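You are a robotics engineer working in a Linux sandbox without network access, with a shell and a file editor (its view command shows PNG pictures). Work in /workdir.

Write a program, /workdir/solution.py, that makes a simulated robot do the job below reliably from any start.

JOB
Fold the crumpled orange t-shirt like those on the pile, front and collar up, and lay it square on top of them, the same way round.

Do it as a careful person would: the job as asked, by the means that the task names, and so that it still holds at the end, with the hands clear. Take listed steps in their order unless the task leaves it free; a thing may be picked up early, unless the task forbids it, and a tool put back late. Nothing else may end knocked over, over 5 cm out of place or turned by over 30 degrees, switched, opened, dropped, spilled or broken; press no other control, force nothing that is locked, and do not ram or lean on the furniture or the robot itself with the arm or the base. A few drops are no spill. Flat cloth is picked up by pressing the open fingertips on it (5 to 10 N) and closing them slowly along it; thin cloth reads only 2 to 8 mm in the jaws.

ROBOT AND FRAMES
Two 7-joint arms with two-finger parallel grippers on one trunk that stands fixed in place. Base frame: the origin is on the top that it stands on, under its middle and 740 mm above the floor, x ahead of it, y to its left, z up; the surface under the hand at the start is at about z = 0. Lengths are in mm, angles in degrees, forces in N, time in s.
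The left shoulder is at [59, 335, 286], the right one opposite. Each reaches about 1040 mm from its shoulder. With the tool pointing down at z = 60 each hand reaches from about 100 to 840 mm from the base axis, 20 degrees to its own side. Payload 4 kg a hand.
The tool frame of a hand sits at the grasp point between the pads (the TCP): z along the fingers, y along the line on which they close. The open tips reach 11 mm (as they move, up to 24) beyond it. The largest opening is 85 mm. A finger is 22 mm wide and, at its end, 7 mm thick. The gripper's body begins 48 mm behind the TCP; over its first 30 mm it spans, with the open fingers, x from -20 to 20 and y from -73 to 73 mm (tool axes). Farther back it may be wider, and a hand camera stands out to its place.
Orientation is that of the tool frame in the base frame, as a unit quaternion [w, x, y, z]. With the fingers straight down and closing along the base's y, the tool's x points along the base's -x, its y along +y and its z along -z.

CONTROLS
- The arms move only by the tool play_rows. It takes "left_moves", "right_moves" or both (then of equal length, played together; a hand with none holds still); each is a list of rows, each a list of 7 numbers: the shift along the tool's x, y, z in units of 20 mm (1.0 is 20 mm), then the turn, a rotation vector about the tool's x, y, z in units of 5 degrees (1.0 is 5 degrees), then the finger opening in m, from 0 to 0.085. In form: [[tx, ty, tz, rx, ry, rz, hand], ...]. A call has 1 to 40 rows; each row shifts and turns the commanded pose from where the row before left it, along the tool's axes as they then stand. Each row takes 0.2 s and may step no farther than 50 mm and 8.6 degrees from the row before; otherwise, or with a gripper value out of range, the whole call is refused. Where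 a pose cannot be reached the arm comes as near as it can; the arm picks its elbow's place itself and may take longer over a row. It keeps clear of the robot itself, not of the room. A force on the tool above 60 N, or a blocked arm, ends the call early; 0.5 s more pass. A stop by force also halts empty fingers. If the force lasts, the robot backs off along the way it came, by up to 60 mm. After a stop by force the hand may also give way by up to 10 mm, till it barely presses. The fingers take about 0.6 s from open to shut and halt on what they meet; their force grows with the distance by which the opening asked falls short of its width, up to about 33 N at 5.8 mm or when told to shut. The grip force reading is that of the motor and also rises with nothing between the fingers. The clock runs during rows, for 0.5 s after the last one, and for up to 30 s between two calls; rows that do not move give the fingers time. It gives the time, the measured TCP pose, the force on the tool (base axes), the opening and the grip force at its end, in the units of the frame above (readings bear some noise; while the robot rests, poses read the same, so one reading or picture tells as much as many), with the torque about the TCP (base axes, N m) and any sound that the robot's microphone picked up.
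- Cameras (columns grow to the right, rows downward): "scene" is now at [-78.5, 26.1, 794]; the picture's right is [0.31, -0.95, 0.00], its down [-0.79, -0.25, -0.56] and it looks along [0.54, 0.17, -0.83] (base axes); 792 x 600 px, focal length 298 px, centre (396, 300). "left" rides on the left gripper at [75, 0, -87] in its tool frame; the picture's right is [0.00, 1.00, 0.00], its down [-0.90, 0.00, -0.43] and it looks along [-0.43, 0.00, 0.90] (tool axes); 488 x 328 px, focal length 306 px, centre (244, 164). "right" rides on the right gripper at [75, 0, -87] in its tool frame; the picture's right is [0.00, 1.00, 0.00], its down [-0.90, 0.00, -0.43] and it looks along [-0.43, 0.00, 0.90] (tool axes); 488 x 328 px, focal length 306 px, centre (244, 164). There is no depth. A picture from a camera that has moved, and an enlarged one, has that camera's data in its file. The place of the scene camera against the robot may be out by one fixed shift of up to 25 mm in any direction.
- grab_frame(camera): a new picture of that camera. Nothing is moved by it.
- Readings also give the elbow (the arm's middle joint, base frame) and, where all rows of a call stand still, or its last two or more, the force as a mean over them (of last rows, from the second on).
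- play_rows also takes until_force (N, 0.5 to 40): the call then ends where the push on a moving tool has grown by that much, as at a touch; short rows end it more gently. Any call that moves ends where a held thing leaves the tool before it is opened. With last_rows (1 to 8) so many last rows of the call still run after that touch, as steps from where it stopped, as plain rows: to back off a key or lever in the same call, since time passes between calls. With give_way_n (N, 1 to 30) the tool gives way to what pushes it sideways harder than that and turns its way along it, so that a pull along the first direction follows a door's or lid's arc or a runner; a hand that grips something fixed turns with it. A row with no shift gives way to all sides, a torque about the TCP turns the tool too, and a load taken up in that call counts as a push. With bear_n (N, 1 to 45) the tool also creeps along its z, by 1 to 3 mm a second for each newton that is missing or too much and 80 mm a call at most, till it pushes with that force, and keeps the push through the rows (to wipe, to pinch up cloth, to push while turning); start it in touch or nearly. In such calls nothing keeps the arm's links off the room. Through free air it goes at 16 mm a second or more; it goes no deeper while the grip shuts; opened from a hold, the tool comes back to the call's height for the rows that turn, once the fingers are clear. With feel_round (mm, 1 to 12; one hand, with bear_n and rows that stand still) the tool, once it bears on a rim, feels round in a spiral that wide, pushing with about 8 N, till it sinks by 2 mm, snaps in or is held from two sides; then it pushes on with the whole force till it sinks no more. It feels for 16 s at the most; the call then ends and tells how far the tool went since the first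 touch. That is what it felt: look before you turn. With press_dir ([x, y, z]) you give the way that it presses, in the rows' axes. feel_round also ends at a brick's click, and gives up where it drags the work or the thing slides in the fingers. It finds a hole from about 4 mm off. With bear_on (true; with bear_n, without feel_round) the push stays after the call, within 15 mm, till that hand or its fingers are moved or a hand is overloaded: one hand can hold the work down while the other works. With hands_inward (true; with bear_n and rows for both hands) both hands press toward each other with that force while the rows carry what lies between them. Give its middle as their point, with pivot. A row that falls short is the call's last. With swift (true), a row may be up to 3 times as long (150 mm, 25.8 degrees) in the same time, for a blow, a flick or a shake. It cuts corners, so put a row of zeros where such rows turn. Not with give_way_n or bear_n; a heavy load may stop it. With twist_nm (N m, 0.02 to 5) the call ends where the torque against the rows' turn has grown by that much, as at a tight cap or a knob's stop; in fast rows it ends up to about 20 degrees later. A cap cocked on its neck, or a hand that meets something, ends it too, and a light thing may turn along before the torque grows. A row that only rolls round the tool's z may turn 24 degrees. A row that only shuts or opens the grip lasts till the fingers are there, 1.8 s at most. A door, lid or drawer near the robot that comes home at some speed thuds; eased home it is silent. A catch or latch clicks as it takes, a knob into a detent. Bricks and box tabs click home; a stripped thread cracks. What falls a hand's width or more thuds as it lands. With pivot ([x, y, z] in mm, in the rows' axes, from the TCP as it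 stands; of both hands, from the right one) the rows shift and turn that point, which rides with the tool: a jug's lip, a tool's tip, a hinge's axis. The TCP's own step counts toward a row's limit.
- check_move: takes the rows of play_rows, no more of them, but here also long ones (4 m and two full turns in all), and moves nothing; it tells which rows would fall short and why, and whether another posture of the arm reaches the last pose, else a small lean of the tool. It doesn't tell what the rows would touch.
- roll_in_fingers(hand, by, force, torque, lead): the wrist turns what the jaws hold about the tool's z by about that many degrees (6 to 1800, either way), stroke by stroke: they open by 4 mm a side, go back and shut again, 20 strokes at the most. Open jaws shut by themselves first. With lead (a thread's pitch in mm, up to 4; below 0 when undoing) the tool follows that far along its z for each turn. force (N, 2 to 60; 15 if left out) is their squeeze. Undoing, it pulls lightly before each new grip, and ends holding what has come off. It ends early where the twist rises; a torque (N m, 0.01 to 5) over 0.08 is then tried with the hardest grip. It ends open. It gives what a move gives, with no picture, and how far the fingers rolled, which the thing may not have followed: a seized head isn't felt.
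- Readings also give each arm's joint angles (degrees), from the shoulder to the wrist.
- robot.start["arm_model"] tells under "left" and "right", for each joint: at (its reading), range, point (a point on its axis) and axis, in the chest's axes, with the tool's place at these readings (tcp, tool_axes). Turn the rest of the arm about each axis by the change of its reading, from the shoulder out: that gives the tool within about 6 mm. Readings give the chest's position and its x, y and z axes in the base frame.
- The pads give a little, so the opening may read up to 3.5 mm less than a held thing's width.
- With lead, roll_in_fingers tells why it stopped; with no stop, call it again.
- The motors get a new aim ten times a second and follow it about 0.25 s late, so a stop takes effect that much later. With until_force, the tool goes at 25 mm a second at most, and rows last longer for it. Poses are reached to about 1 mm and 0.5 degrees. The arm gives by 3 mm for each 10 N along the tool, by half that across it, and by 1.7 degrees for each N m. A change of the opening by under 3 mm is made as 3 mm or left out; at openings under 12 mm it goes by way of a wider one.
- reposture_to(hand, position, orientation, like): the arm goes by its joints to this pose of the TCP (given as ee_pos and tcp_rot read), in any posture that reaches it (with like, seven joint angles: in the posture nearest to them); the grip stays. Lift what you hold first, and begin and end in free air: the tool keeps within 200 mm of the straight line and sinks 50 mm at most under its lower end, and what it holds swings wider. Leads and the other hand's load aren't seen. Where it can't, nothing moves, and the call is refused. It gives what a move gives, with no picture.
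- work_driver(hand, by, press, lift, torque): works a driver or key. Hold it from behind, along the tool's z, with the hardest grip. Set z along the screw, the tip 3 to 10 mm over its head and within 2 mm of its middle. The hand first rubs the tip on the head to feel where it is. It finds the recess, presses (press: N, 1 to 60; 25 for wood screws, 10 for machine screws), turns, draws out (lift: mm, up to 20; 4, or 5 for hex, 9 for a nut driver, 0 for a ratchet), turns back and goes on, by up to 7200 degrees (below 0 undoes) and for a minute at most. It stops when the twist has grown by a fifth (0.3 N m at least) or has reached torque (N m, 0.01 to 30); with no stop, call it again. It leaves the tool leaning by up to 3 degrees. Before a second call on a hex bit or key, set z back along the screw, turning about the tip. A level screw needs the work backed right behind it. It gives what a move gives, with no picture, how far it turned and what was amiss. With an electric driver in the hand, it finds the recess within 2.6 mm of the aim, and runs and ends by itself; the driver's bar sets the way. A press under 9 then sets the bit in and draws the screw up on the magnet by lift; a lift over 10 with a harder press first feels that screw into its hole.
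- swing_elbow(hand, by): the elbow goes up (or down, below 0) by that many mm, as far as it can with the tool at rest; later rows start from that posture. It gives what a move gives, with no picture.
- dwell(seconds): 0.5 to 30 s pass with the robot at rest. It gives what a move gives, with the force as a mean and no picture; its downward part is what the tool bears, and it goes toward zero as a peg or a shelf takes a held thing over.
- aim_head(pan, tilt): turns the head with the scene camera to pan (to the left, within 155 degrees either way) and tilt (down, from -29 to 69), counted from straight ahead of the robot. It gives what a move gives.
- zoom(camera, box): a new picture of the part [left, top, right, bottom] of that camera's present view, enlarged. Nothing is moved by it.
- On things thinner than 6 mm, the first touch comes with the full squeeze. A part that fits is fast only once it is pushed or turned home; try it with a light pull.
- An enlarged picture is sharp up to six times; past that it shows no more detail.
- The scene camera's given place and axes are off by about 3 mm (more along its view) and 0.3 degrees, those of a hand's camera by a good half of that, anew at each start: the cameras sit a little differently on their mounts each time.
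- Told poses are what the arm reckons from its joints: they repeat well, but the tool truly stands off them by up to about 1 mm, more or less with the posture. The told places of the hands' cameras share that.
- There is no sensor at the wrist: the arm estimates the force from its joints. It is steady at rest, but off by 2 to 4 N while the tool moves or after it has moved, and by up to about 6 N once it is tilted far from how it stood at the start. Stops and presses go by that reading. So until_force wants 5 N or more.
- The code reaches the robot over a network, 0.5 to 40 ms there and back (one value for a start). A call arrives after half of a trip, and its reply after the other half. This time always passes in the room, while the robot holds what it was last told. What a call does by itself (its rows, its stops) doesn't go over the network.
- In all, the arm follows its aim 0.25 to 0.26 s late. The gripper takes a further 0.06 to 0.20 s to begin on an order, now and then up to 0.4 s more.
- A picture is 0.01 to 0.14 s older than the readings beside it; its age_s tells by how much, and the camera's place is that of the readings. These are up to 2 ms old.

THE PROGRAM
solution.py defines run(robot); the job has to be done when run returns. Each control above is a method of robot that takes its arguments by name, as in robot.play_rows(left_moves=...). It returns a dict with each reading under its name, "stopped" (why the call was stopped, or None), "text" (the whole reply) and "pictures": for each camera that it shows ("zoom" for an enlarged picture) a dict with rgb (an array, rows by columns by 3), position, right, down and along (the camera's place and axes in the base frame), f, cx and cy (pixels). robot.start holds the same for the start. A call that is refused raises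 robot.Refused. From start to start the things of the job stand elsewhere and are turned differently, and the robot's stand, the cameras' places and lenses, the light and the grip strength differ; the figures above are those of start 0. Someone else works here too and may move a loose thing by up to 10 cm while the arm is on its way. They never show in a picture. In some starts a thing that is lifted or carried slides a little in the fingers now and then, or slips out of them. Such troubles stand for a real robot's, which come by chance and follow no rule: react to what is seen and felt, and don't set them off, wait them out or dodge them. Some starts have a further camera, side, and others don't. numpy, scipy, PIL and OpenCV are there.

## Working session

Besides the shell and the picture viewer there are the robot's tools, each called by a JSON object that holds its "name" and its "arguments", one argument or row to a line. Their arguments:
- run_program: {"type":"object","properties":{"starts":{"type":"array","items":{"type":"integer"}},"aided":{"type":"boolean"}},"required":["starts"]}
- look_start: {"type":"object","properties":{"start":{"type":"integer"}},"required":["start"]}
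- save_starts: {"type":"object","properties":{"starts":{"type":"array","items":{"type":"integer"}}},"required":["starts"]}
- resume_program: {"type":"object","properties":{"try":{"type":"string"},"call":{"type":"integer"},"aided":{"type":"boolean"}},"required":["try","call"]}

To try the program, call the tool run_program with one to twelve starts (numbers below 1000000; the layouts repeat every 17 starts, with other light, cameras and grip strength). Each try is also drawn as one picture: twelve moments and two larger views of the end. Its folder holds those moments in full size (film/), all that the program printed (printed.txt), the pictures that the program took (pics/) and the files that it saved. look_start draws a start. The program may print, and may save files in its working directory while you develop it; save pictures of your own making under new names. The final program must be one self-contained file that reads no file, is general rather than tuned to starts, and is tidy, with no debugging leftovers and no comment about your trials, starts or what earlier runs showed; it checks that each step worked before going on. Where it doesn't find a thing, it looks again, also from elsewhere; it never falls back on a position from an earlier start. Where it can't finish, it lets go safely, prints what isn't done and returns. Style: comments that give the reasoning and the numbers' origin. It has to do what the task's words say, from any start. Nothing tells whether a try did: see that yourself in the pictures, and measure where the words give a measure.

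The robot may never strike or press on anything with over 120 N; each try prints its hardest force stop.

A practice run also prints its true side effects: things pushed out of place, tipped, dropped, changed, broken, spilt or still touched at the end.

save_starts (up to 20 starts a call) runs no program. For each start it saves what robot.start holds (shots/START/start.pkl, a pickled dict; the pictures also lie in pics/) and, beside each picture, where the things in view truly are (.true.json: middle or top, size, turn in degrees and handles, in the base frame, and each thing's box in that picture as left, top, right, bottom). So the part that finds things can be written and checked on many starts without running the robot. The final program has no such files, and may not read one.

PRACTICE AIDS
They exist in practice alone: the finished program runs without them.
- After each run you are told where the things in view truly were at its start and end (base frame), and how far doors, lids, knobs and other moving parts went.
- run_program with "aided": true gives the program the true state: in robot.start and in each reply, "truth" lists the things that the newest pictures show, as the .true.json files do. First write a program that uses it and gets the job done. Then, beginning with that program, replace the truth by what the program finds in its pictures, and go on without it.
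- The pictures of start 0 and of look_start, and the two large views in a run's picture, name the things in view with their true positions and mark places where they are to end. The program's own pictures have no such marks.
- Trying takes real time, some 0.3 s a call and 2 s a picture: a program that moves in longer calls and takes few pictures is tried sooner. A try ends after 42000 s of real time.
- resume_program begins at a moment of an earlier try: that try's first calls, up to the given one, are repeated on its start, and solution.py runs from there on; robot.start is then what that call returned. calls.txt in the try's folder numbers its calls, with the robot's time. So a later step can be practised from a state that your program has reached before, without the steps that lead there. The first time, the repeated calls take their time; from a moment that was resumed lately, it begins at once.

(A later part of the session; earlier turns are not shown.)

```bash
cd /workdir/dev; cat src/h_*.py; cat dbg.py; cat build.sh
```

```text
# ------------------------------------------------------------------ skills

def astride(grip, opening):
    """The pose in which a grip's inner finger stands in its place while the hand is open so far."""
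    inward, lean = inward_of(grip)
    slope = np.sin(np.radians(lean))
    corner = 9 * abs(np.sin(np.radians(tipping(grip))))     # a tipped finger stands on its corner
    # The outer finger, 7 mm thick, is aimed 1.5 mm into the table; the arm's give makes 5 N of that.
    return changed(grip, -inward * opening / 2, corner + max(grip[2], (opening + 7) * slope - 1.5) - opening / 2 * slope, opening)


def spanned(poses, span):
    """Poses of both hands, moved apart or together to this distance."""
    line = poses['left'][..., :2] - poses['right'][..., :2]
    shift = line * (span / length(line) - 1)[..., None] / 2
    return {h: poses[h] + np.concatenate([sign * shift, 0 * poses[h][..., 2:]], -1) for h, sign in pair(1)}


def bridge(start, end, bulge):
    """A way from some poses to others for hands that hold the shirt: up first, and never farther apart."""
    share = np.array([0, .15, .3, .5, .7, .85, 1])

    def between(a, b):
        return np.linspace(a, b, 21)[np.rint(20 * share).astype(int)]

    ways = {h: between(start[h], end[h]) for h in start}
    middle = np.mean([way[:, :2] for way in ways.values()], 0)
    middle += unit(bearing(middle)) * bulge * np.sin(np.pi * share)[:, None]
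    half = 0
    if len(ways) == 2:
        spans = [length(poses['left'][:2] - poses['right'][:2]) for poses in (start, end)]
        half = unit(90 + between(slant(start), slant(end))) * between(*spans)[:, None] / 2
    for hand, way in ways.items():
        way[:, :2] = middle + half * dict(pair(1))[hand]
        way[:, 2] = np.interp(share, (0, .5), (max(start[hand][2], CLEAR), end[hand][2]))
        way[:, 3] = heading(hand, way) + between(roll_of(hand, start[hand]), wrap(roll_of(hand, end[hand])))
        way[:, 6] = 0
    return {h: list(way) for h, way in ways.items()}


class Hands:
    """Looking, pinching, leading the cloth and letting it go."""

    def __init__(self, robot):
        self.robot, self.arms, self.room, self.holding = robot, Arms(robot), None, []

    def view(self, hand):
        return View(self.robot.grab_frame(camera=hand)['pictures'][hand], hand, self.arms.pose)

    def sweep(self):
        """Views of the whole table, from poses near the robot and high above what stands there."""
        arms, views = self.arms, []
        if self.room:
            arms.travel(AT_REST)
        arms.move({h: [changed(p, around(h, heading(h, p), 330) - p[:2], z=330)] for h, p in arms.pose.items()})
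        for hand in HANDS:
            arms.straighten(hand, lookout(hand, np.clip(heading(hand, arms.pose[hand]), -25, 25), 370, 440, 25))
        for place in [(a, 420, 510, 35) for a in (-50, 0, 45)] + [(a, 290, 450, 4) for a in (45, 0, -60)]:
            # The walls are not known yet, so the hands keep their lean: it holds the wrists back over the robot.
            arms.play(paced({h: np.array(arms.swing(h, lookout(h, *place))) for h in HANDS}, 46))
            views += [self.view(h) for h in HANDS]
        return views

    def effort(self, hand, poses):
        """The price of going to poses: about 0.05 a row."""
        now = self.arms.pose[hand]
        roll = wrap(roll_of(hand, poses)) - roll_of(hand, now)
        return length(poses[:, :3] - now[:3]) / 900 + abs(roll) / 160

    def look_at(self, points):
        """Bring one camera over the points and the other to where it sees the rest; the hands in that order."""
        options = {}
        for hand in HANDS:
            poses = vantages(hand, points[:, :2].mean(0))
            balls, strain = strain_of(hand, poses, self.room.walls)
            poses, balls, strain = (part[strain < LIMIT / 2] for part in (poses, balls, strain))
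            eye, rays, shown = sights(hand, poses, points)
            # Near and steep is best: then the unknown height of the cloth matters least.
            blur = (length(rays) / 500 + 4 * (length(rays[..., :2]) / rays[..., 2]) ** 2).mean(1)
            options[hand] = poses, balls, eye, rays, shown, strain + self.effort(hand, poses), blur
        scores = {h: cost + blur + 30 * (~shown).mean(1) for h, (*_, shown, cost, blur) in options.items()}
        first = min(HANDS, key=lambda h: scores[h].min() if len(scores[h]) else np.inf)
        second = OTHER[first]
        goal, goal_balls, goal_eye, goal_rays, seen = (part[scores[first].argmin()] for part in options[first][:5])
        poses, balls, eye, rays, shown, cost, blur = options[second]
        shown = shown & ~blocked(eye, rays, *covering(first, goal))
        seen = seen & ~blocked(goal_eye, goal_rays, *covering(second, poses))
        score = cost + blur / 8 + 2 * crowding(balls, goal_balls) + (20 * ~seen + 20 * ~(seen | shown) + ~shown).mean(1)
        self.arms.travel({first: goal, second: poses[score.argmin()]})
        return first, second

    def find_shirt(self, points, height):
        """Look at the shirt where it is expected; if it isn't all there, look where it goes on, or everywhere."""
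        views = []
        for _ in range(3):
            for rank, hand in enumerate(self.look_at(at(points, height))):
                views.insert(rank, self.view(hand))
                shirt = Shirt(views, self.room, height)
                if shirt.found and shirt.whole:
                    self.room.note(views[:1])
                    return shirt
            if not shirt.found:
                shirt = Shirt(self.sweep(), self.room, height)
                if not shirt.found:
                    raise Trouble('the orange shirt is nowhere in view')
            middle = shirt.outline.mean(0)
            points = middle + 1.25 * (shirt.outline[::20] - middle)
        return shirt

    def park(self, hand, way):
        """A pose for an idle hand, clear of the other one's way and of the cloth that hangs from that."""
        others = np.concatenate(np.linspace(way[:-1], way[1:], 5))
        angle, radius, z = grid(range(-105, 106, 15), (270, 350, 430), (250, 350, 450)).T
        now = self.arms.pose[hand]
        poses = np.c_[around(hand, angle, radius), z, angle + np.clip(roll_of(hand, now), -90, 90),
                      unit(angle) * (z[:, None] - 250) / 8, np.full(len(z), OPEN)]
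        balls, strain = strain_of(hand, poses, self.room.walls)
        near = crowding(balls[:, None], posture(OTHER[hand], others)[0]) + excess(length(poses[:, None, :2] - others[:, :2]), 350, 120)
        return poses[np.argmin(strain + near.max(1) + self.effort(hand, poses))]

    def easiest(self, strokes, limit=2 * LIMIT):
        """The number of the stroke that strains the arms least, and that stroke with its tilts; None if none will do."""
        ratings = [rate(self.room, stroke) for stroke in strokes]
        choice = int(np.argmin([strain for strain, _ in ratings]))
        return (choice, ratings[choice][1]) if ratings[choice][0] < limit else None

    def approach(self, stroke, goals):
        """Bring hands to where a stroke begins, and an idle one out of its way."""
        for hand, poses in stroke.items():
            if OTHER[hand] not in stroke:
                goals[OTHER[hand]] = self.park(OTHER[hand], [goals[hand], *poses])
        self.arms.travel(goals)

    def feel(self, hand):
        """Lower a hand till it touches; the height of its fingertips there."""
        now = self.arms.pose[hand]
        if not self.arms.play({hand: [changed(now, z=z) for z in np.arange(now[2] - 5, -12, -5)]}, until_force=6):
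            raise Trouble('a hand met nothing on its way down')
        return self.arms.pose[hand][2]

    def height_at(self, point):
        """The height of what stands at a point, by touch."""
        found = self.easiest([{h: pose(point, 40, camera, opening=20)[None]} for h in HANDS for camera in range(0, 180, 30)])
        if not found:
            raise Trouble('no hand reaches the pile')
        (hand, (probe,)), = found[1].items()
        self.approach(found[1], {hand: changed(probe, z=CLEAR)})
        height = self.feel(hand) - 9 * np.sin(np.radians(length(probe[4:6])))
        self.arms.move({hand: [changed(self.arms.pose[hand], z=height + CLEAR)]})
        return height

    def aim(self, hand, grip, shirt):
        """Check from close by that the shirt lies as it was seen, and set the grip on its edge anew."""
        view, (inward, lean) = self.view(hand), inward_of(grip)
        spots = grip[:2] + 1.8 * DISC
        depth = np.where(look_up(shirt.to_print, spots) > 30, look_up(shirt.depth, spots), 0)
        if all(np.mean(shown & (abs(depth) > 22) & ((cloth > .5) != (depth > 0))) > .05
               for cloth, shown in (view.sample(view.orange, at(spots, height)) for height in (8, 25, 45))):
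            raise Trouble('the shirt is not where it was seen')
        edge = grip[:2] - inward * (grip[6] - SPARE)
        spots = edge + turned(grid(range(-16, 17), (-7, 0, 7)), bearing(inward))
        cloth, shown = (part.reshape(-1, 3) for part in view.sample(view.orange, at(spots, 1 + lean)))
        first = np.argmax((cloth > .5).any(1))
        return changed(grip, inward * (first - 16)) if first and shown.all() else grip

    def pinch(self, shirt, stroke, heap):
        """Take hold at a stroke's grips: on edges of the cloth, or on a heap of unknown height."""
        grips = {h: poses[0] for h, poses in stroke.items()}
        self.approach(stroke, {h: over(grip) for h, grip in grips.items()})
        if heap:
            for hand in grips:
                self.feel(hand)
            rows = {h: [changed(self.arms.pose[h], opening=o) for o in np.linspace(grip[6], AJAR, 7)] for h, grip in grips.items()}
        else:
            grips = {h: self.aim(h, grip, shirt) for h, grip in grips.items()}
            rows = {h: [changed(astride(grip, o), opening=max(o, AJAR)) for o in np.linspace(grip[6], 0, 7)] for h, grip in grips.items()}
            self.arms.play({h: [changed(r[0], z=r[0][2] + up) for up in (62, 26, 7, 0)] for h, r in rows.items()})
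        self.holding = list(grips)
        if all(inward_of(grip)[1] < 6 for grip in grips.values()):
            self.arms.play(rows, bear_n=7)
        else:                                      # pressing on the folded shirt would keep the outer finger off the table
            self.arms.play({h: r[1:] for h, r in rows.items()})
        # The order to shut goes by itself: a row that only shuts lasts till the fingers are there.
        self.arms.play({h: [changed(self.arms.pose[h], opening=0)] for h in grips})
        self.check_hold()

    def held(self):
        return [h for h in self.holding if self.arms.holds(h)]

    def check_hold(self):
        if self.held() != self.holding:
            raise Trouble('a hand holds no cloth')

    def carry(self, goals):
        """Bring the cloth to poses of the hands that hold it."""
        start, plans = {h: self.arms.pose[h] for h in goals}, []
        for bulge in (0, 70, -70, 140):
            plans.append(self.arms.plan(bridge(start, goals, bulge), 42))
            if plans[-1][1] < LIMIT / 2:
                break
        tracks, strain = min(plans, key=lambda plan: plan[1])
        if strain > 2 * LIMIT:
            raise Trouble('no free way for the shirt')
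        self.arms.play(tracks)
        self.check_hold()

    def span(self):
        return length(self.arms.pose['left'][:2] - self.arms.pose['right'][:2])

    def stretch(self, span):
        """Draw the hands apart to this span, or till the cloth between them is taut; the span to go on with."""
        if span - self.span() < 8:
            return span
        goals = spanned(self.arms.pose, span)
        count = int((span - self.span()) / 9) + 1
        taut = self.arms.play({h: np.linspace(self.arms.pose[h], goals[h], count + 1)[1:] for h in HANDS}, until_force=5)
        self.check_hold()
        return self.span() - 8 * taut

    def release(self, directions, opening, wipe):
        """Open with the trailing finger standing still, wipe on so far, and rise.

        Wiping smooths the tuft out and leaves nothing on the fingers, but it draws a loose flap along.
        """
        now, far = self.arms.pose, opening / 2 + wipe
        rows = [(opening / 4, 0), *[(d, 0) for d in np.linspace(opening / 2, far, 4)], (far, 35), (far, 70)]
        self.arms.play({h: [changed(now[h], d * along, now[h][2] + up, np.clip(2 * d, 16, opening)) for d, up in rows]
                        for h, along in directions.items()})
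        self.holding = []

    def lead(self, stroke, step, hang=None, span=None, opening=16, wipe=27):
        """Lead the cloth along a stroke in rows of `step` mm, and let it go.

        It is carried to the pose numbered `hang`, and there stretched to `span` at the most.
        """
        rest = {h: poses[hang or 1:] for h, poses in stroke.items()}
        if hang:
            if hang > 1:
                self.arms.move({h: list(poses[1:hang]) for h, poses in stroke.items()}, step)
            if span:
                rest = spanned(rest, min(span, self.span()))
            self.carry({h: poses[0] for h, poses in rest.items()})
            if span:
                rest = spanned(rest, self.stretch(span))
            rest = {h: poses[1:] for h, poses in rest.items()}
        self.arms.move({h: list(poses) for h, poses in rest.items()}, step)
        self.check_hold()
        self.release({h: unit(bearing(poses[-1] - poses[-2])) for h, poses in stroke.items()}, opening, wipe)

    def lead_alone(self, hand, stroke):
        """Lead the cloth along a stroke with the one hand that still holds it; the other makes way."""
        idle, self.holding = OTHER[hand], [hand]
        stroke = joined({hand: [self.arms.pose[hand]]}, stroke)
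        self.arms.move({idle: self.arms.swing(idle, self.park(idle, stroke[hand]))})
        self.lead(stroke, 42, hang=1)

    def let_go(self):
        """After trouble: set down what is still held, open, and lift the hands clear."""
        arms, held = self.arms, self.held()
        self.holding = []
        steps = [lambda: arms.move({h: [changed(arms.pose[h], z=min(arms.pose[h][2], CLEAR))] for h in held})] if held else []
        steps += [lambda: arms.play({h: [changed(p, opening=max(p[6], THIN))] for h, p in arms.pose.items()}),
                  lambda: arms.move({h: [changed(p, z=max(p[2], 1.5 * CLEAR))] for h, p in arms.pose.items()})]
        for step in steps:
            try:
                step()
            except Trouble as trouble:
                print('while letting go:', trouble)

    def push(self, pile, shift):
        """Slide the pile by the sides of the open fingers, set against its lowest shirt."""
        along, options = unit(bearing(shift)), []
        # The fingers are 22 mm wide.  They lean back a little and reach down as far as they may, so that both meet
        # the lowest shirt and neither meets the one above it.
        contact = -along * (abs(along) @ pile.size / 2 + 12)
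        spots = to_world(pile.frame, np.array([contact - 22 * along, contact + shift]))
        ahead = pile.frame[2] + bearing(shift)
        for hand, flip, lean, sideways in ((h, f, l, s) for h in HANDS for f in (0, 180) for l in (9, 20, 32) for s in range(-28, 29, 7)):
            z = max(9, 3 + np.sin(np.radians([lean, abs(sideways)])) @ (11, THICK / 2 + 7))
            poses = np.array([pose(spot, z, ahead + flip, turned((lean, sideways), ahead), THICK) for spot in spots])
            strain = strain_of(hand, np.linspace(*poses, 5), self.room.walls)[1].max()
            options.append((strain + (lean - 9) / 6 + abs(sideways) / 7, hand, poses))
        strain, hand, poses = min(options, key=lambda option: option[0])
        if strain > 2 * LIMIT:
            raise Trouble('the pile cannot be pushed from there')
        self.approach({hand: poses}, {hand: changed(poses[0], z=poses[0, 2] + CLEAR)})
        back = changed(poses[1], -22 * unit(ahead))
        for goal, step in ((poses[0], 30), (poses[1], 12), (back, 20), (changed(back, z=CLEAR), 45)):
            now = self.arms.pose[hand]
            self.arms.play({hand: paced({hand: np.array([now, [*goal[:3], *now[3:]]])}, step)[hand][1:]})



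# ---- dev only
import builtins, time, pickle, zlib, base64, inspect
_log = open('log.txt', 'w'); _t0 = time.time(); _c = [time.process_time(), 0]
def print(*a, **k): builtins.print(*a, file=_log, flush=True)
np.set_printoptions(precision=0, suppress=True, linewidth=200)
class Spy:
    def __init__(s, r): s.r = r; s.start = r.start; s.Refused = r.Refused; s.last = {}
    def __getattr__(s, n):
        def f(**k):
            cpu = time.process_time() - _c[0]
            try: r = getattr(s.r, n)(**k); _c[1] += 1
            except s.Refused as e: _c[1] += 1; print('REFUSED', n, k.get('hand'), str(e)[:300]); raise
            if n in ('grab_frame', 'zoom'):
                T = r.get('truth', []) or []
                t = [t for t in T if t['name'] == 'small t-shirt']
                print(f"#{_c[1]} pic {k['camera']} cpu{cpu:.1f}", *([] if not t else ['own', np.array(t[0]['own_corners'], int).tolist(), 'neck', t[0]['neck'], 'open', t[0]['lies_open'], 'top', t[0]['top_z'], 'corners', np.array(t[0]['corners'], int).tolist()]))
                for t in T:
                    key = t['name'] + str(t['centre'][2] > 20)
                    if t['name'] != 'small t-shirt' and (key not in s.last or length(np.subtract(s.last[key], t['centre'])) > 2):
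                        s.last[key] = t['centre']; print('   thing', {a: b for a, b in t.items() if a != 'box'})
            elif 't' in r:
                rows = len(k.get('left_moves') or k.get('right_moves') or [])
                who = [x.function for x in inspect.stack(0)[1:6] if x.function not in ('play', 'move', 'travel', '<lambda>')][0]
                print(f"#{_c[1]} [{time.time()-_t0:.0f}s t={r['t']} cpu{cpu:.1f}] {who}{rows} {(r['stopped'] or '')[:120]}", ' | '.join(
                    f"{[round(x) for x in r[h+'_ee_pos']]} F{[round(x) for x in r[h+'_contact_force']]} o{r[h+'_opening']} g{round(r[h+'_finger_force'])} q{[round(x) for x in r.get(h+'_joint angles',[])]}" for h in HANDS).replace(', ', ','))
            _c[0] = time.process_time()
            return r
        return f
def _dump(job):
    R = job.room
    d = dict(job={k: v for k, v in vars(job).items() if k not in ('hands', 'room', 'pile', 'layout')}, pile=vars(job.pile), pose=job.hands.arms.pose,
             layout={k: v for k, v in vars(job.layout).items() if k not in ('room', 'pile')}, room={k: getattr(R, k) for k in ('corners', 'walls', 'things', 'blind')})
    open(f'state_{_c[1]}.txt', 'w').write(base64.b64encode(zlib.compress(pickle.dumps(d))).decode())
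def _restore(job, text):
    d = pickle.loads(zlib.decompress(base64.b64decode(text))); vars(job).update(d['job'])
    R = job.room = job.hands.room = object.__new__(Room); vars(R).update(d['room']); R.top = filled(R.corners); R.to_edge = distance_to(~R.top) - distance_to(R.top)
    R.outlines = [cv2.convexHull(o.astype(np.float32))[:, 0].astype(float) for o in outlines(R.things, 2500)]
    R.to_things = distance_to(np.any([R.blind] + [filled(o) for o in R.outlines], 0)); job.hands.arms.walls = R.walls
    d['pile'].pop('body', 0); job.pile = Pile(**d['pile']); L = job.layout = object.__new__(Layout); vars(L).update(d['layout'], room=R, pile=job.pile)
_step = Job.step
CAP = 600
class Capped(Exception): pass
def _logged_step(job):
    if job.hands.arms.reading['t'] - _T0[0] > CAP: raise Capped
    if not job.layout: job.survey()
    _dump(job); print(f'== step after call {_c[1]}', 'things', [(o.mean(0), round(area(o) / 100)) for o in job.room.outlines], job.done[-3:]); return _step(job)
Job.step = _logged_step
_survey = Job.survey; _T0 = [0]
def _logged_survey(job):
    if 'STATE' in globals(): _c[1] = STATE_CALL; _T0[0] = job.hands.arms.reading['t']; return _restore(job, STATE)
    _survey(job); print('pile', vars(job.pile))
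Job.survey = _logged_survey
_layout = Layout.__init__
def _logged_layout(L, *a):
    _layout(L, *a); print('layout', {k: v for k, v in vars(L).items() if k not in ('room', 'pile')})
Layout.__init__ = _logged_layout
_do = Job.do
def _logged_do(self, name, shirt, options, shape, *a, **k):
    print(f"-- do ['{name}'] t={self.hands.arms.reading['t']} rating", round(min(rate(self.room, o)[0] for o, _ in options), 1))
    r = _do(self, name, shirt, options, shape, *a, **k)
    if not r: print('   (too hard)')
    return r
Job.do = _logged_do
def _tell(cls, name):
    f = getattr(cls, name)
    def g(self, *a, **k):
        r = f(self, *a, **k); print('  ', name, vars(r) if isinstance(r, Pile) else np.round(r, 1) if isinstance(r, float) else [np.round(x) for x in r] if isinstance(r, tuple) else r, *(['print'] if getattr(self, 'shows_print', 0) else [])); return r
    g.__wrapped__ = f; setattr(cls, name, g)
for _n in ('hem', 'fit', 'squared', 'faces_up', 'askew', 'droops'): _tell(Shirt, _n)
_tell(Job, 'neat'); _tell(Job, 'find_pile'); _tell(Hands, 'height_at'); _tell(Job, 'restore_pile')
_aim = Hands.aim
def _logged_aim(self, hand, grip, shirt):
    g = _aim(self, hand, grip, shirt); print('   aim', hand, g, 'moved', round(dot(g[:2] - grip[:2], inward_of(grip)[0]))); return g
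Hands.aim = _logged_aim
_find = Hands.find_shirt
def _logged_find(self, points, height):
    n = _c[1]; s = _find(self, points, height)
    open(f'shirt_{_c[1]}.txt', 'w').write(' '.join(f'{x:.0f}' for x in s.outline[::2].ravel()))
    if height > 10:
        fr = s.squared.__wrapped__(s, 0)[0]; print('   print area', len(s.print) * 4, 'at', to_local(fr, s.print).mean(0) if len(s.print) else '', 'views', len(s.views))
        for h in HANDS:
            v = self.view(h); sl = (at(s.outline, height) - v.eye) @ v.axes.T; uv = v.centre + v.focal * sl[:, :2] / sl[:, 2:]
            b = np.clip(np.r_[uv.min(0) - 25, uv.max(0) + 25], 0, (488, 328, 488, 328))
            if b[2] - b[0] > 40 and b[3] - b[1] > 40: self.robot.zoom(camera=h, box=[int(x) for x in b])
    return s
Hands.find_shirt = _logged_find
_run = run
def run(robot):
    global WIPE
    WIPE = (0, 22)[int(robot.start['pictures']['left']['rgb'].sum()) % 2]; print('WIPE', WIPE)
    try: _run(Spy(robot))
    except Capped: print('capped')
    except Exception:
        import traceback; print(traceback.format_exc()); raise
#!/bin/bash
# build.sh [try call [patch.py]]
cd /workdir; cat dev/src/*_*.py > solution.py
[ -n "$3" ] && cat $3 >> solution.py
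cat dev/dbg.py >> solution.py
[ -n "$2" ] && echo "STATE_CALL = $2; STATE = '$(cat runs/$1/state_$2.txt)'" >> solution.py
python3 -m py_compile solution.py && wc -l solution.py
```

```bash
cd /workdir/dev; cat src/i_*.py
```

```text
# --------------------------------------------------------------------- job
BULGE = 15         # the folded shirt is widest at this height, half its thickness
STEPS = 80         # a shirt takes about ten steps; the rest leaves room to start over several times


class Job:
    """Looks at the shirt, does the step that its state calls for, and looks again."""

    def __init__(self, robot):
        self.hands, self.chance = Hands(robot), np.random.default_rng(0)
        self.room = self.pile = self.layout = None
        self.expected = None            # points that the shirt should now cover
        self.done = ['drop']            # the strokes since it was last a heap
        self.frame = None               # the frame in which the last one ended
        self.misses = 0                 # steps in a row that went wrong
        self.displaced = np.zeros(2)    # how far the hands have slid the pile from its place

    def survey(self):
        views = self.hands.sweep()
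        self.room = self.hands.room = Room(views)
        self.hands.arms.walls = self.room.walls
        shirt, outline = Shirt(views, self.room, 20), self.room.pile_outline()
        if not shirt.found or outline is None:
            raise Trouble('the shirt or the pile was not found')
        self.expected = shirt.outline[::20]
        top = self.hands.height_at(rectangle(outline, 0)[0][:2])
        if top < 10:
            raise Trouble('the pile is not where it was seen')
        self.pile = self.find_pile(outline, top)
        self.layout = Layout(self.room, self.pile)

    def find_pile(self, outline, top):
        """Measure the pile near an outline; look wider if it is not all there."""
        for scale in (1.3, 2.2, 3):
            middle = outline.mean(0)
            view = self.hands.view(self.hands.look_at(at(middle + scale * (border(outline, 60) - middle), top))[0])
            pile = self.room.measure_pile(view, outline, top)
            if pile:
                self.room.note([view])
                return pile
        raise Trouble('the pile was not found')

    def do(self, name, shirt, options, shape, limit=2 * LIMIT, **how):
        """Do the easiest of some strokes, each given with the frame in which it leaves that shape; False if none will do."""
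        found = self.hands.easiest([stroke for stroke, _ in options], limit)
        if not found:
            return False
        stroke, frame = found[1], options[found[0]][1]
        self.expected = shirt.outline[::20]
        self.hands.pinch(shirt, stroke, name == 'heap')
        # Should the cloth slip from here on, it lies anyhow between the two places.
        self.expected = np.r_[self.expected, to_world(frame, shape)]
        self.done = ['drop'] if name == 'heap' else self.done + ['drop']
        self.hands.lead(stroke, **how)
        self.done[-1], self.frame, self.expected = name, frame, to_world(frame, shape)
        return True

    # Unfolding.  Whatever point a shirt hangs from, its lowest point is a sleeve or a hem corner.  Hung from that,
    # the lowest is the one diagonally opposite.  Held by these two, it shows a third; held by two neighbours,
    # it falls open.

    def drag(self, name, shirt, grips):
        options = [(joined({h: [g]}, put(frame, drag(h))), frame) for g in grips for h, frame in self.layout.drags.items()]
        return self.do(name, shirt, options, DRAGGED, step=42, hang=1)

    def drag_heap(self, shirt):
        spots = grid(*[range(-250, 251, 25)] * 2) + shirt.outline.mean(0)
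        spots = self.chance.permutation(spots[look_up(shirt.depth, spots) > min(30, shirt.depth.max() / 3)])[:12]
        heights = 12 + self.pile.top * look_up(filled(self.pile.outline()), spots)
        return self.drag('heap', shirt, [pose(spot, z, a + 90, 2 * unit(a), 60) for spot, z in zip(spots, heights) for a in (0, 90)])

    def drag_tip(self, shirt):
        if self.done[-1] != 'heap':
            return False
        tip = shirt.farthest(self.frame[:2])
        return self.drag('tip', shirt, [grip(tip, shirt.inward(tip) + turn) for turn in (0, -25, 25)])

    def spread(self, shirt):
        if self.done[-1] == 'tip':
            trailing = shirt.farthest(self.frame[:2])
            tips, span = (trailing, shirt.farthest(trailing)), 380      # slack, so that the free tips hang out
        elif self.done[-1] in ('spread', 'hem') and self.done.count('spread') < 6:
            tips, span = shirt.neighbours(self.frame), CUFFS
        elif self.done[-1] == 'askew' and self.done.count('askew') < 3:
            tips, span = [shirt.cuff(self.frame, side) for side in (1, -1)], CUFFS
        else:
            return False
        frame = self.layout.spread
        lay = put(frame, spread(self.layout.spread_side, span))
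        options = [(joined({h: [grip(tip, shirt.inward(tip) + turn)] for h, tip, turn in zip(hands, tips, turns)}, lay), frame)
                   for hands in (HANDS, HANDS[::-1]) for turns in grid(*[(0, -25, 25)] * 2)]
        return self.do('spread', shirt, options, SPREAD, step=32, hang=1, span=span)

    # Laying it flat and face down.  Which face a lay by the hem leaves up depends on which corner the left hand
    # takes.  If the arms would have to cross for that, a second lay turns the shirt over.

    def lay_by_hem(self, shirt, frame, half, side, limit):
        edges = [-shirt.edge(frame, 1, -1, s * (half - 10)) for _, s in pair(side)]
        stroke = joined(put(frame, take_hem(side, half, edges)), put(self.layout.flat, lay_by_hem(-self.layout.side)))
        return self.do('hem', shirt, [(stroke, self.layout.flat)], FLAT, limit, step=30, hang=1, span=2 * HEM - 24)

    def flatten(self, shirt):
        """If the hem lies open, bring the shirt nearer to lying flat and face down; once it does, begin to fold."""
        hem = shirt.hem()
        if self.done[-1] == 'hem':
            # Held by its true corners, the shirt fits its outline to 4 to 14 mm.  At over 60 it was no hem at all.
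            frame, misfit = shirt.fit(BODY, self.frame)
            if misfit > 60:
                return False
            last = self.done[-3:] == ['hem'] * 3
            true = misfit < 17 and not shirt.askew(frame)
            smooth = misfit < 14 if last else misfit < 12 and not shirt.droops(frame)
            if true and smooth and not shirt.shows_print and self.fold_side(shirt, frame, 1, self.pile.body[0] / 2):
                return True
            if last or not true or not hem:
                self.done[-1], self.frame = 'askew', frame
        if not hem or self.done[-1] in ('askew', 'heap'):
            return False
        corner = self.layout.side if shirt.shows_print else -self.layout.side
        return any(self.lay_by_hem(shirt, *hem, side, limit) for limit in (LIMIT, 2 * LIMIT) for side in (corner, -corner))

    # Folding and stacking.

    def fold_side(self, shirt, frame, side, half_width):
        options = [(put(frame, fold_side(shirt.side_grips(frame, side, h), side, half_width, 8)), frame) for h in HANDS]
        return self.do('side', shirt, options, FLAT, step=25, opening=32, wipe=6)

    def halve(self, shirt, frame, size):
        """Fold the strip in half, after drawing it nearer if that makes the rest easier."""
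        side, frame = -self.layout.side, moved(frame, 0, -size[1] / 2)
        distance = min(TOWS, key=lambda d: self.layout.finishing(frame, d))
        if distance and self.done[-2:] != ['tow'] * 2:
            stroke = put(frame, tow(side, size[0] / 2 - 20, distance))
            return self.do('tow', shirt, [(stroke, moved(frame, 0, -distance))], STRIP, step=25)
        # The shoulders slope back to the side folds, so the fingers keep well inside of these.
        xs = {s: s * (shirt.edge(frame, 0, s, size[1] - THICK + SPARE) - 25) for s in (1, -1)}
        spots = {s: (x, shirt.edge(frame, 1, 1, x)) for s, x in xs.items()}
        return self.do('half', shirt, [(put(frame, fold_in_half(side, spots)), frame)], PACKET, step=32, wipe=THICK - SPARE - 4)

    def slide_pile(self, shift):
        before = self.pile
        self.hands.push(before, shift)
        self.pile = Pile(moved(before.frame, *shift), before.size, before.top)
        try:
            self.pile = self.find_pile(self.pile.outline(), before.top)
        finally:
            self.displaced += self.pile.frame[:2] - before.frame[:2]

    def stack(self, shirt, frame, size):
        side, half_span = self.layout.side, size[0] / 2 - 22
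        self.pile = self.find_pile(self.pile.outline(), self.pile.top)
        shift = self.layout.pile_place(self.pile, side)[1]
        if shift.any():
            self.slide_pile(shift)
        stroke = joined(put(frame, take_packet(side, half_span, size[1])),
                        put(self.pile.frame, lay_packet(side, half_span, size[1], self.pile.top)))
        return self.do('stack', shirt, [(stroke, self.pile.frame)], self.pile.local(60),
                       step=22, hang=3, opening=32, wipe=WIPE)

    def fold(self, shirt):
        """Do the next fold if the shirt lies as the last one should have left it."""
        if self.done[-1] not in ('side', 'tow', 'half'):
            return False
        width, long = self.pile.body
        frame, size, stray = shirt.squared(self.frame[2])
        if stray < 20 and abs(size[0] - width) < 24:
            if self.done[-1] == 'half':
                frame = moved(frame, 0, 0, 180)
                return shirt.faces_up(frame) and abs(size[1] - long) < 18 and self.stack(shirt, frame, size)
            return abs(size[1] - NECK[1]) < 24 and self.halve(shirt, frame, size)
        frame, misfit = shirt.fit(BODY[BODY[:, 0] < 60], self.frame)
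        off = np.array([shirt.edge(frame, 0, 1, y) for y in range(30, 370, 30)]) - width / 2
        # The second fold makes up half of the first one's error: both the width and the collar's place count.
        return misfit < 16 and abs(off).max() < 18 and self.fold_side(shirt, frame, -1, width / 2 - np.median(off) / 2)

    def neat(self, shirt):
        """Whether the shirt lies square on the pile, print up and the right way round."""
        pile = self.pile
        frame, size, stray = shirt.squared(pile.frame[2])
        corners = to_local(pile.frame, to_world(frame, box(size[0] / 2, -size[1] / 2, size[1] / 2)))
        beside = self.room.foreign(shirt.views[:1], pile.top)[0] & (shirt.depth > -60)
        return (shirt.faces_up(frame) and stray < 15 and not beside.any()
                and abs(size - pile.size + (0, 8)).max() < 22 and abs(corners - pile.local()).max() < 23)

    def step(self):
        """One look and one stroke; tells whether the shirt lies neatly on the pile."""
        if not self.layout:
            self.survey()
        stacked = self.done[-1] == 'stack'
        shirt = self.hands.find_shirt(self.expected, {'half': BULGE, 'stack': self.pile.top + BULGE}.get(self.done[-1], 4))
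        if stacked and self.neat(shirt):
            return True
        if self.layout.outdated():
            with suppress(Trouble):                # the shirt may hide part of it
                self.pile = self.find_pile(self.pile.outline(), self.pile.top)
            self.layout = Layout(self.room, self.pile)
        actions = self.fold, self.flatten, self.spread, self.drag_tip, self.drag_heap
        if not any(action(shirt) for action in actions[-1 if self.misses > 2 else 0:]):
            raise Trouble('the shirt lies out of reach')
        return False

    def recover(self):
        """After trouble: a shirt that still hangs from one hand is drawn down onto the table; then all is let go."""
        held = self.hands.held()
        if len(held) == 1 and self.hands.arms.pose[held[0]][2] > CLEAR:
            frame = self.layout.drags[held[0]]
            self.expected = np.r_[self.expected, to_world(frame, DRAGGED)]
            with suppress(Trouble):                # failing that, it is set down where it is
                self.hands.lead_alone(held[0], put(frame, drag(held[0])))
                self.done, self.frame, self.expected = ['heap'], frame, to_world(frame, DRAGGED)
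        self.hands.let_go()

    def restore_pile(self, stacked):
        """Slide the pile back to its place.  With the shirt on top, that shows how far it went."""
        def middle():
            shirt = self.hands.find_shirt(to_world(self.pile.frame, self.pile.local(60)), self.pile.top + BULGE)
            return shirt.squared(self.pile.frame[2])[0]

        for _ in range(3):
            if length(self.displaced) < 25:
                return True
            back = turned(-self.displaced, -self.pile.frame[2])
            back *= abs(back) == abs(back).max()
            try:
                if not stacked:
                    self.slide_pile(back)
                    continue
                before = middle()
                self.hands.push(self.pile, back)
                self.pile.frame = moved(self.pile.frame, *back)
                went = middle() - before
                self.pile.frame = moved(self.pile.frame, *-back) + went
                self.displaced += went[:2]
            except Trouble as trouble:
                print('While sliding the pile back:', trouble)
                self.hands.let_go()
        return length(self.displaced) < 25


def run(robot):
    job, stacked = Job(robot), False
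    for _ in range(STEPS):
        try:
            stacked, job.misses = job.step(), 0
        except Trouble as trouble:
            print('Trying again:', trouble)
            job.misses += 1
            job.recover()
        if stacked or job.misses > 8:
            break
    if not job.restore_pile(stacked):
        print('Not done: the pile is not back in its place.')
    if not stacked:
        print('Not done: the shirt does not lie folded and square on the pile.')
```

```bash
cd /workdir/dev; cat neck.py; cat sub.py; cat t8all.sh; cat t8.py; cat t16.py; cat sum2.sh; ls ../runs | tail -5; nproc; free -g
```

```text
"""neck.py 'runs' : the collar's offset at each stage, true and from the silhouette"""
from off import *
import zlib, base64, pickle
S, g = build('[a-i]'); np.set_printoptions(precision=0, suppress=True, linewidth=200); err = {}
def collar(sh, fr):
    xs = np.arange(-110, 111, 2.); loc = S.to_local(fr, sh.outline)
    top = np.array([loc[abs(loc[:, 0] - x) < abs(loc[:, 0] - x).min() + 1.5, 1].max() for x in xs]); top = np.maximum(top, top.max() - 45)
    best = max(((np.interp([c - w, c + w], xs, top).sum() - np.interp([c - w + 22, c + w - 22], xs, top).sum() * .75 - np.interp([c - w - 12, c + w + 12], xs, top).sum() * .25, c) for c in range(-40, 41) for w in (44, 47, 50, 53)))
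    return best[1]
for run in sys.argv[1].split():
  for d in sorted(glob.glob(f'/workdir/runs/{run}_start*')):
    log = open(d + '/log.txt').read(); ns = sorted(int(re.findall(r'shirt_(\d+)', f)[0]) for f in glob.glob(d + '/shirt_*.txt')); line = ''
    for blk in log.split('== step after call ')[1:]:
        c0 = int(blk.split()[0]); later = [n for n in ns if n > c0]; m = re.findall(r'neck \[([^\]]*)\]', blk)
        if not later or not m: continue
        st = pickle.loads(zlib.decompress(base64.b64decode(open(f'{d}/state_{c0}.txt').read())))['job']; done = st['done']; does = re.findall(r"-- do \['(\w+)'\]", blk)
        if done[-1] not in ('hem', 'side', 'tow', 'half', 'stack') or done[-1] == 'hem' and does[-1:] != ['side']: continue
        sh = object.__new__(S.Shirt); sh.trace(S.border(np.loadtxt(f'{d}/shirt_{later[0]}.txt').reshape(-1, 2), 2)); neck = np.array(m[0].split(','), float)[:2]; name = done[-1]
        if name == 'hem': fr = sh.fit(S.BODY, st['frame'])[0]; line += '\n' + d[-12:] + ' '; e = ''
        elif name == 'side' and done[-2] == 'hem': fr = sh.fit(S.BODY[S.BODY[:, 0] < 60], st['frame'])[0]; name = 'one'; e = np.array([sh.edge(fr, 0, 1, y) for y in (30, 200, 370)])
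        else:
            fr, size, _ = sh.squared(st['frame'][2] + 180 * (name == 'half')); y = size[1] / 2
            e = np.array([sum(sh.edge(fr, 0, s, v) for s in (1, -1)) for v in (30 - y, 0, y - 50)])
        t = S.to_local(fr, neck)[0]; c = sh.collar(fr) if hasattr(sh, 'collar') else collar(sh, fr); err.setdefault(name, []).append((t, c - t, *e))
        line += f'{name} {t:3.0f}/{c:3.0f} {e} '
    print(line, end='')
print()
for k, v in err.items(): print(k, 'mean', np.mean(v, 0), 'sd', np.std(v, 0), 'max err', abs(np.array(v)[:, 1]).max().round())
def sub(f, *pairs):
    f = '/workdir/dev/' + f; s = open(f).read()
    for a, b in zip(pairs[::2], pairs[1::2]):
        assert s.count(a) == 1, (f, a, s.count(a)); s = s.replace(a, b)
    open(f, 'w').write(s)
def cut(f, a, b, new):
    f = '/workdir/dev/' + f; s = open(f).read(); assert s.count(a) == 1, (f, a, s.count(a))
    i = s.index(a); j = s.index(b, i + 1) if b else len(s); open(f, 'w').write(s[:i] + new + s[j:])
(for a in "0 u" "2 u" "9 u" "14"; do python3 t8.py $a > /tmp/t8_${a% *}.txt 2>&1 & done; wait); for k in 0 2 9 14; do echo "## $k"; sed 's/np.float64//g; s/array//g' /tmp/t8_$k.txt | cut -c1-260; done
"""whole program on a kinematic robot with scripted silhouettes"""
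from off import *
from fake import Fake
import time, inspect, os
from why import why
S, g = build('[a-i]'); np.set_printoptions(precision=0, suppress=True, linewidth=250)
k = int(sys.argv[1]); faceup = len(sys.argv) > 2
fr = {0: (655, 484, 46), 14: (619, 448, 46), 2: (129, -555, -89), 9: (79, -505, -89)}[k]
V = sweep_views(S, f'keep/{k}'); R = S.Room(V)
W = dict(pile=np.array(fr, float), shirt=S.Shirt(V, R, 20).outline, pr=None, z=4)
PR = np.array([(-35, -90), (35, -90), (0, -10)], float)
def hook(pic):
    im = np.full((328, 488, 3), (150, 140, 125), 'u1')
    rays = S.at(np.moveaxis(np.indices((328, 488))[::-1], 0, -1) - (243.5, 163.5), 306) @ np.array([pic['right'], pic['down'], pic['along']])
    def draw(poly, z, c):
        xy = pic['position'][:2] - rays[..., :2] * (pic['position'][2] - z) / np.minimum(rays[..., 2:], -1)
        im[S.look_up(S.filled(poly), xy)] = c
    if k in (2, 9): draw(max(R.outlines, key=S.area), 20, (110, 130, 145))
    draw(S.to_world(W['pile'], S.box(92, -110, 110)), 38, (50, 90, 50)); draw(S.to_world(W['pile'], PR), 42, (200, 200, 200))
    draw(W['shirt'], W['z'], (170, 110, 40))
    if W['pr'] is not None: draw(W['pr'], W['z'], (200, 200, 200))
    return im
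robot = Fake(k, R.walls); robot.hook = hook
sweep = S.Hands.sweep
def sw(self): sweep(self); return V
S.Hands.sweep = sw
FULL = np.r_[S.HALF_OUTLINE, S.HALF_OUTLINE[-2:0:-1] * (-1, 1)]
do = S.Job.do; rate = g['rate']; plan = S.Arms.plan; worst = []
def pl(self, *a, **kw):
    r = plan(self, *a, **kw); worst.append(round(float(r[1]), 1))
    if r[1] > float(os.environ.get('WHY', 999)) and (len(worst) < 2 or abs(worst[-2] - worst[-1]) > 1): print('   WHY', inspect.stack()[2].function, worst[-1], why(S, {h: r[0].get(h, self.pose[h]) for h in S.HANDS}, self.walls))
    return r
S.Arms.plan = pl
def notes():
    N = robot.notes; out = ''
    if N:
        for i, n in ((1, 'wall'), (2, 'arm'), (3, 'lim')): m = min(N, key=lambda x: x[i]); out += f' {n} {m[i]:.0f}({m[0]}{m[4] if i == 3 else ""})'
        out += f' err {max(n[5] for n in N):.0f} repost {robot.repost}'
    N.clear(); robot.repost = 0; return out
def pf(job, name, shirt, options, shape, *a, **kw):
    global faceup
    L = job.layout; t = robot.r['t']; c = time.process_time(); print('   look', worst, notes()); worst.clear()
    rs = [rate(job.room, o)[0] for o, _ in options]
    ok = do(job, name, shirt, options, shape, *a, **kw)
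    print(name, ok, 'rating', round(min(rs), 1), 'plans', worst, 't', t, '->', robot.r['t'], 'cpu', round(time.process_time() - c, 1), notes()); worst.clear()
    if not ok: return ok
    W['pr'] = None
    if name in ('heap', 'tip'):
        n = 290 if name == 'heap' else 470
        W['shirt'] = S.to_world(job.frame, np.array([(0, -20), (70, 120), (80, n - 70), (-50, n), (-80, n - 150), (-50, 80)]))
    elif name == 'spread':
        W['shirt'] = S.to_world(L.spread, np.array([(-205, -15), (0, 50), (205, -15), (110, 220), (135, 250), (110, 330), (10, 290), (-170, 130)] if kw['span'] == 380 else [(-235, -10), (235, -10), (230, 60), (160, 70), (160, 325), (-160, 320), (-160, 70), (-230, 60)]))
    elif name in ('hem', 'turn'):
        st = options[0][0]; new = L.flat
        if name == 'turn':
            hh = min(S.HANDS, key=lambda h: S.to_local(W['f'], st[h][0][:2])[1]); new = S.sideways(L.spread, np.sign(S.to_local(L.spread, st[hh][-1][:2])[0]))
        if 'f' in W and S.to_local(W['f'], st['left'][0][:2])[0] * S.to_local(new, st['left'][-1][:2])[0] < 0: faceup = not faceup
        W['shirt'] = S.to_world(new, FULL); W['f'] = new
        if faceup: W['pr'] = S.to_world(new, PR + (0, 330))
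    elif name == 'side':
        loc = S.to_local(job.frame, S.border(W['shirt'], 5)); s = 1 if loc[:, 0].max() > 120 else -1; loc[:, 0] = s * np.minimum(s * loc[:, 0], 92); W['shirt'] = S.to_world(job.frame, loc)
    elif name == 'tow': W['shirt'] = W['shirt'] + (options[0][0]['left'][1] - options[0][0]['left'][0])[:2]
    elif name == 'half': W['shirt'] = S.to_world(job.frame, S.box(92, -50, 168)); W['pr'] = S.to_world(S.moved(job.frame, 0, 59, 180), PR); W['z'] = 8
    elif name == 'stack':
        W['shirt'] = S.to_world(W['pile'], S.box(94, -112, 112)); W['pr'] = S.to_world(W['pile'], PR); W['z'] = 50
    return ok
S.Job.do = pf
push = S.Hands.push
def pu(self, pile, shift):
    push(self, pile, shift); print('push', shift, worst, robot.r['t'], notes()); worst.clear(); d = S.turned(shift, W['pile'][2]); W['pile'][:2] += d
    if W['z'] > 30: W['shirt'] = W['shirt'] + d; W['pr'] = W['pr'] + d
S.Hands.push = pu
lay = S.Layout.__init__
def ly(L, *a): lay(L, *a); print(vars(L.pile), {k: v for k, v in vars(L).items() if k not in ('room', 'pile')})
S.Layout.__init__ = ly
g['WIPE'] = 22; g['STEPS'] = int(os.environ.get('N', 14)); mp = S.Room.measure_pile; ims = []
def m2(self, view, near, top):
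    r = mp(self, view, near, top)
    if r is None and os.environ.get('PIC'): ims.append((view.colour * (.4 + .6 * view.valid[..., None])).astype('u1')[..., ::-1]); print(view.eye, top); mont(ims, 'm.png', 3, 488, 328)
    return r
S.Room.measure_pile = m2
S.run(robot); print('end', robot.r['t'], time.process_time(), W['pile'], notes())
"""layouts drawn, with ratings of the strokes from the flat place"""
from off import *
import time
S, g = build('[a-i]'); np.set_printoptions(precision=0, suppress=True, linewidth=250); ims = []
for k, fr in ((0, (655, 484, 46)), (14, (619, 448, 46)), (2, (129, -555, -89)), (9, (79, -505, -89))):
    R = S.Room(sweep_views(S, f'keep/{k}')); P = S.Pile(np.array(fr, float), np.array([188., 228]), 42); c = time.process_time(); L = S.Layout(R, P)
    print(k, 'flat', L.flat, 'spread', L.spread, L.drags, 'side', L.side, 'shift', L.shift, 'cpu', round(time.process_time() - c))
    im = np.full((1200, 900, 3), 255, 'u1'); im[R.top] = 220; im[R.things] = (60, 160, 60); im[R.blind] = 120
    px = lambda p: np.rint((p - S.PLAN_ORIGIN) / S.CELL).astype(np.int32)
    for x, y, r, _ in S.POSTS: cv2.circle(im, tuple(px(np.array([x, y])).tolist()), r // 2, (0, 0, 0), -1)
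    for f, shape, st, col in ((L.flat, S.FLAT, S.lay_by_hem(-L.side), (0, 120, 255)), (L.spread, S.SPREAD, S.spread(L.spread_side, 470), (255, 0, 255)), *[(L.drags[h], S.DRAGGED, S.drag(h), (200, 120, 0)) for h in S.HANDS]):
        cv2.polylines(im, [cv2.convexHull(px(S.to_world(f, shape)))], True, col, 2)
        for h, p in S.put(f, st).items():
            cv2.circle(im, tuple(px(p[0, :2]).tolist()), 9, col, -1); cv2.circle(im, tuple(px(p[0, :2]).tolist()), 4, (255, 0, 0) if h == 'left' else (0, 0, 255), -1); print('   ', h, 'hang to edge', S.look_up(R.to_edge, p[0, :2]).round(), end='')
    print()
    ims.append(show(im)[:700, 100:1100])
    hem = lambda f, s: S.joined(S.put(f, S.take_hem(s)), S.put(L.flat, S.lay_by_hem(-L.side)))
    print('   hem keep/flip', [round(float(S.rate(R, hem(L.flat, s))[0]), 1) for s in (-L.side, L.side)], 'from spread', [round(float(S.rate(R, hem(S.moved(L.spread, 0, 330, 180), s))[0]), 1) for s in (1, -1)])
    print('   shoulders', [round(float(S.rate(R, S.joined(S.put(L.flat, {h: [S.grip((s * 185, 350), -90 - s * 55)] for h, s in S.pair(sd)}), S.put(L.spread, S.spread(L.spread_side, 470))))[0]), 1) for sd in (1, -1)])
    print('   finishing', [L.finishing(L.flat, d).round(1).item() for d in S.TOWS], 'pile', L.pile_place(P, L.side)[0].round(1), 'sides', L.side_fold(L.flat, 1).round(1), L.side_fold(L.flat, -1).round(1))
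mont(ims, 'm.png', 2, 900, 630)
#!/bin/bash
# one line per try: the steps done
for d in /workdir/runs/$1_start*; do echo -n "${d##*/}: "; grep -E "^-- do|too hard|Trying|Not done|capped|neat|Traceback|While|while" $d/log.txt | sed -E "s/^-- do \['([a-z]*)'\] t=([0-9]*).* rating ([0-9.]*)/\1(\3)/; s/ *\(too hard\)/X/; s/Trying again: (.{0,40}).*/[\1]/; s/^ *//" | tr '\n' ' '; echo; done
027_start46
027_start48
027_start60
027_start62
027_start87
2
               total        used        free      shared  buff/cache   available
Mem:               3           0           3           0           0           3
Swap:              0           0           0
```

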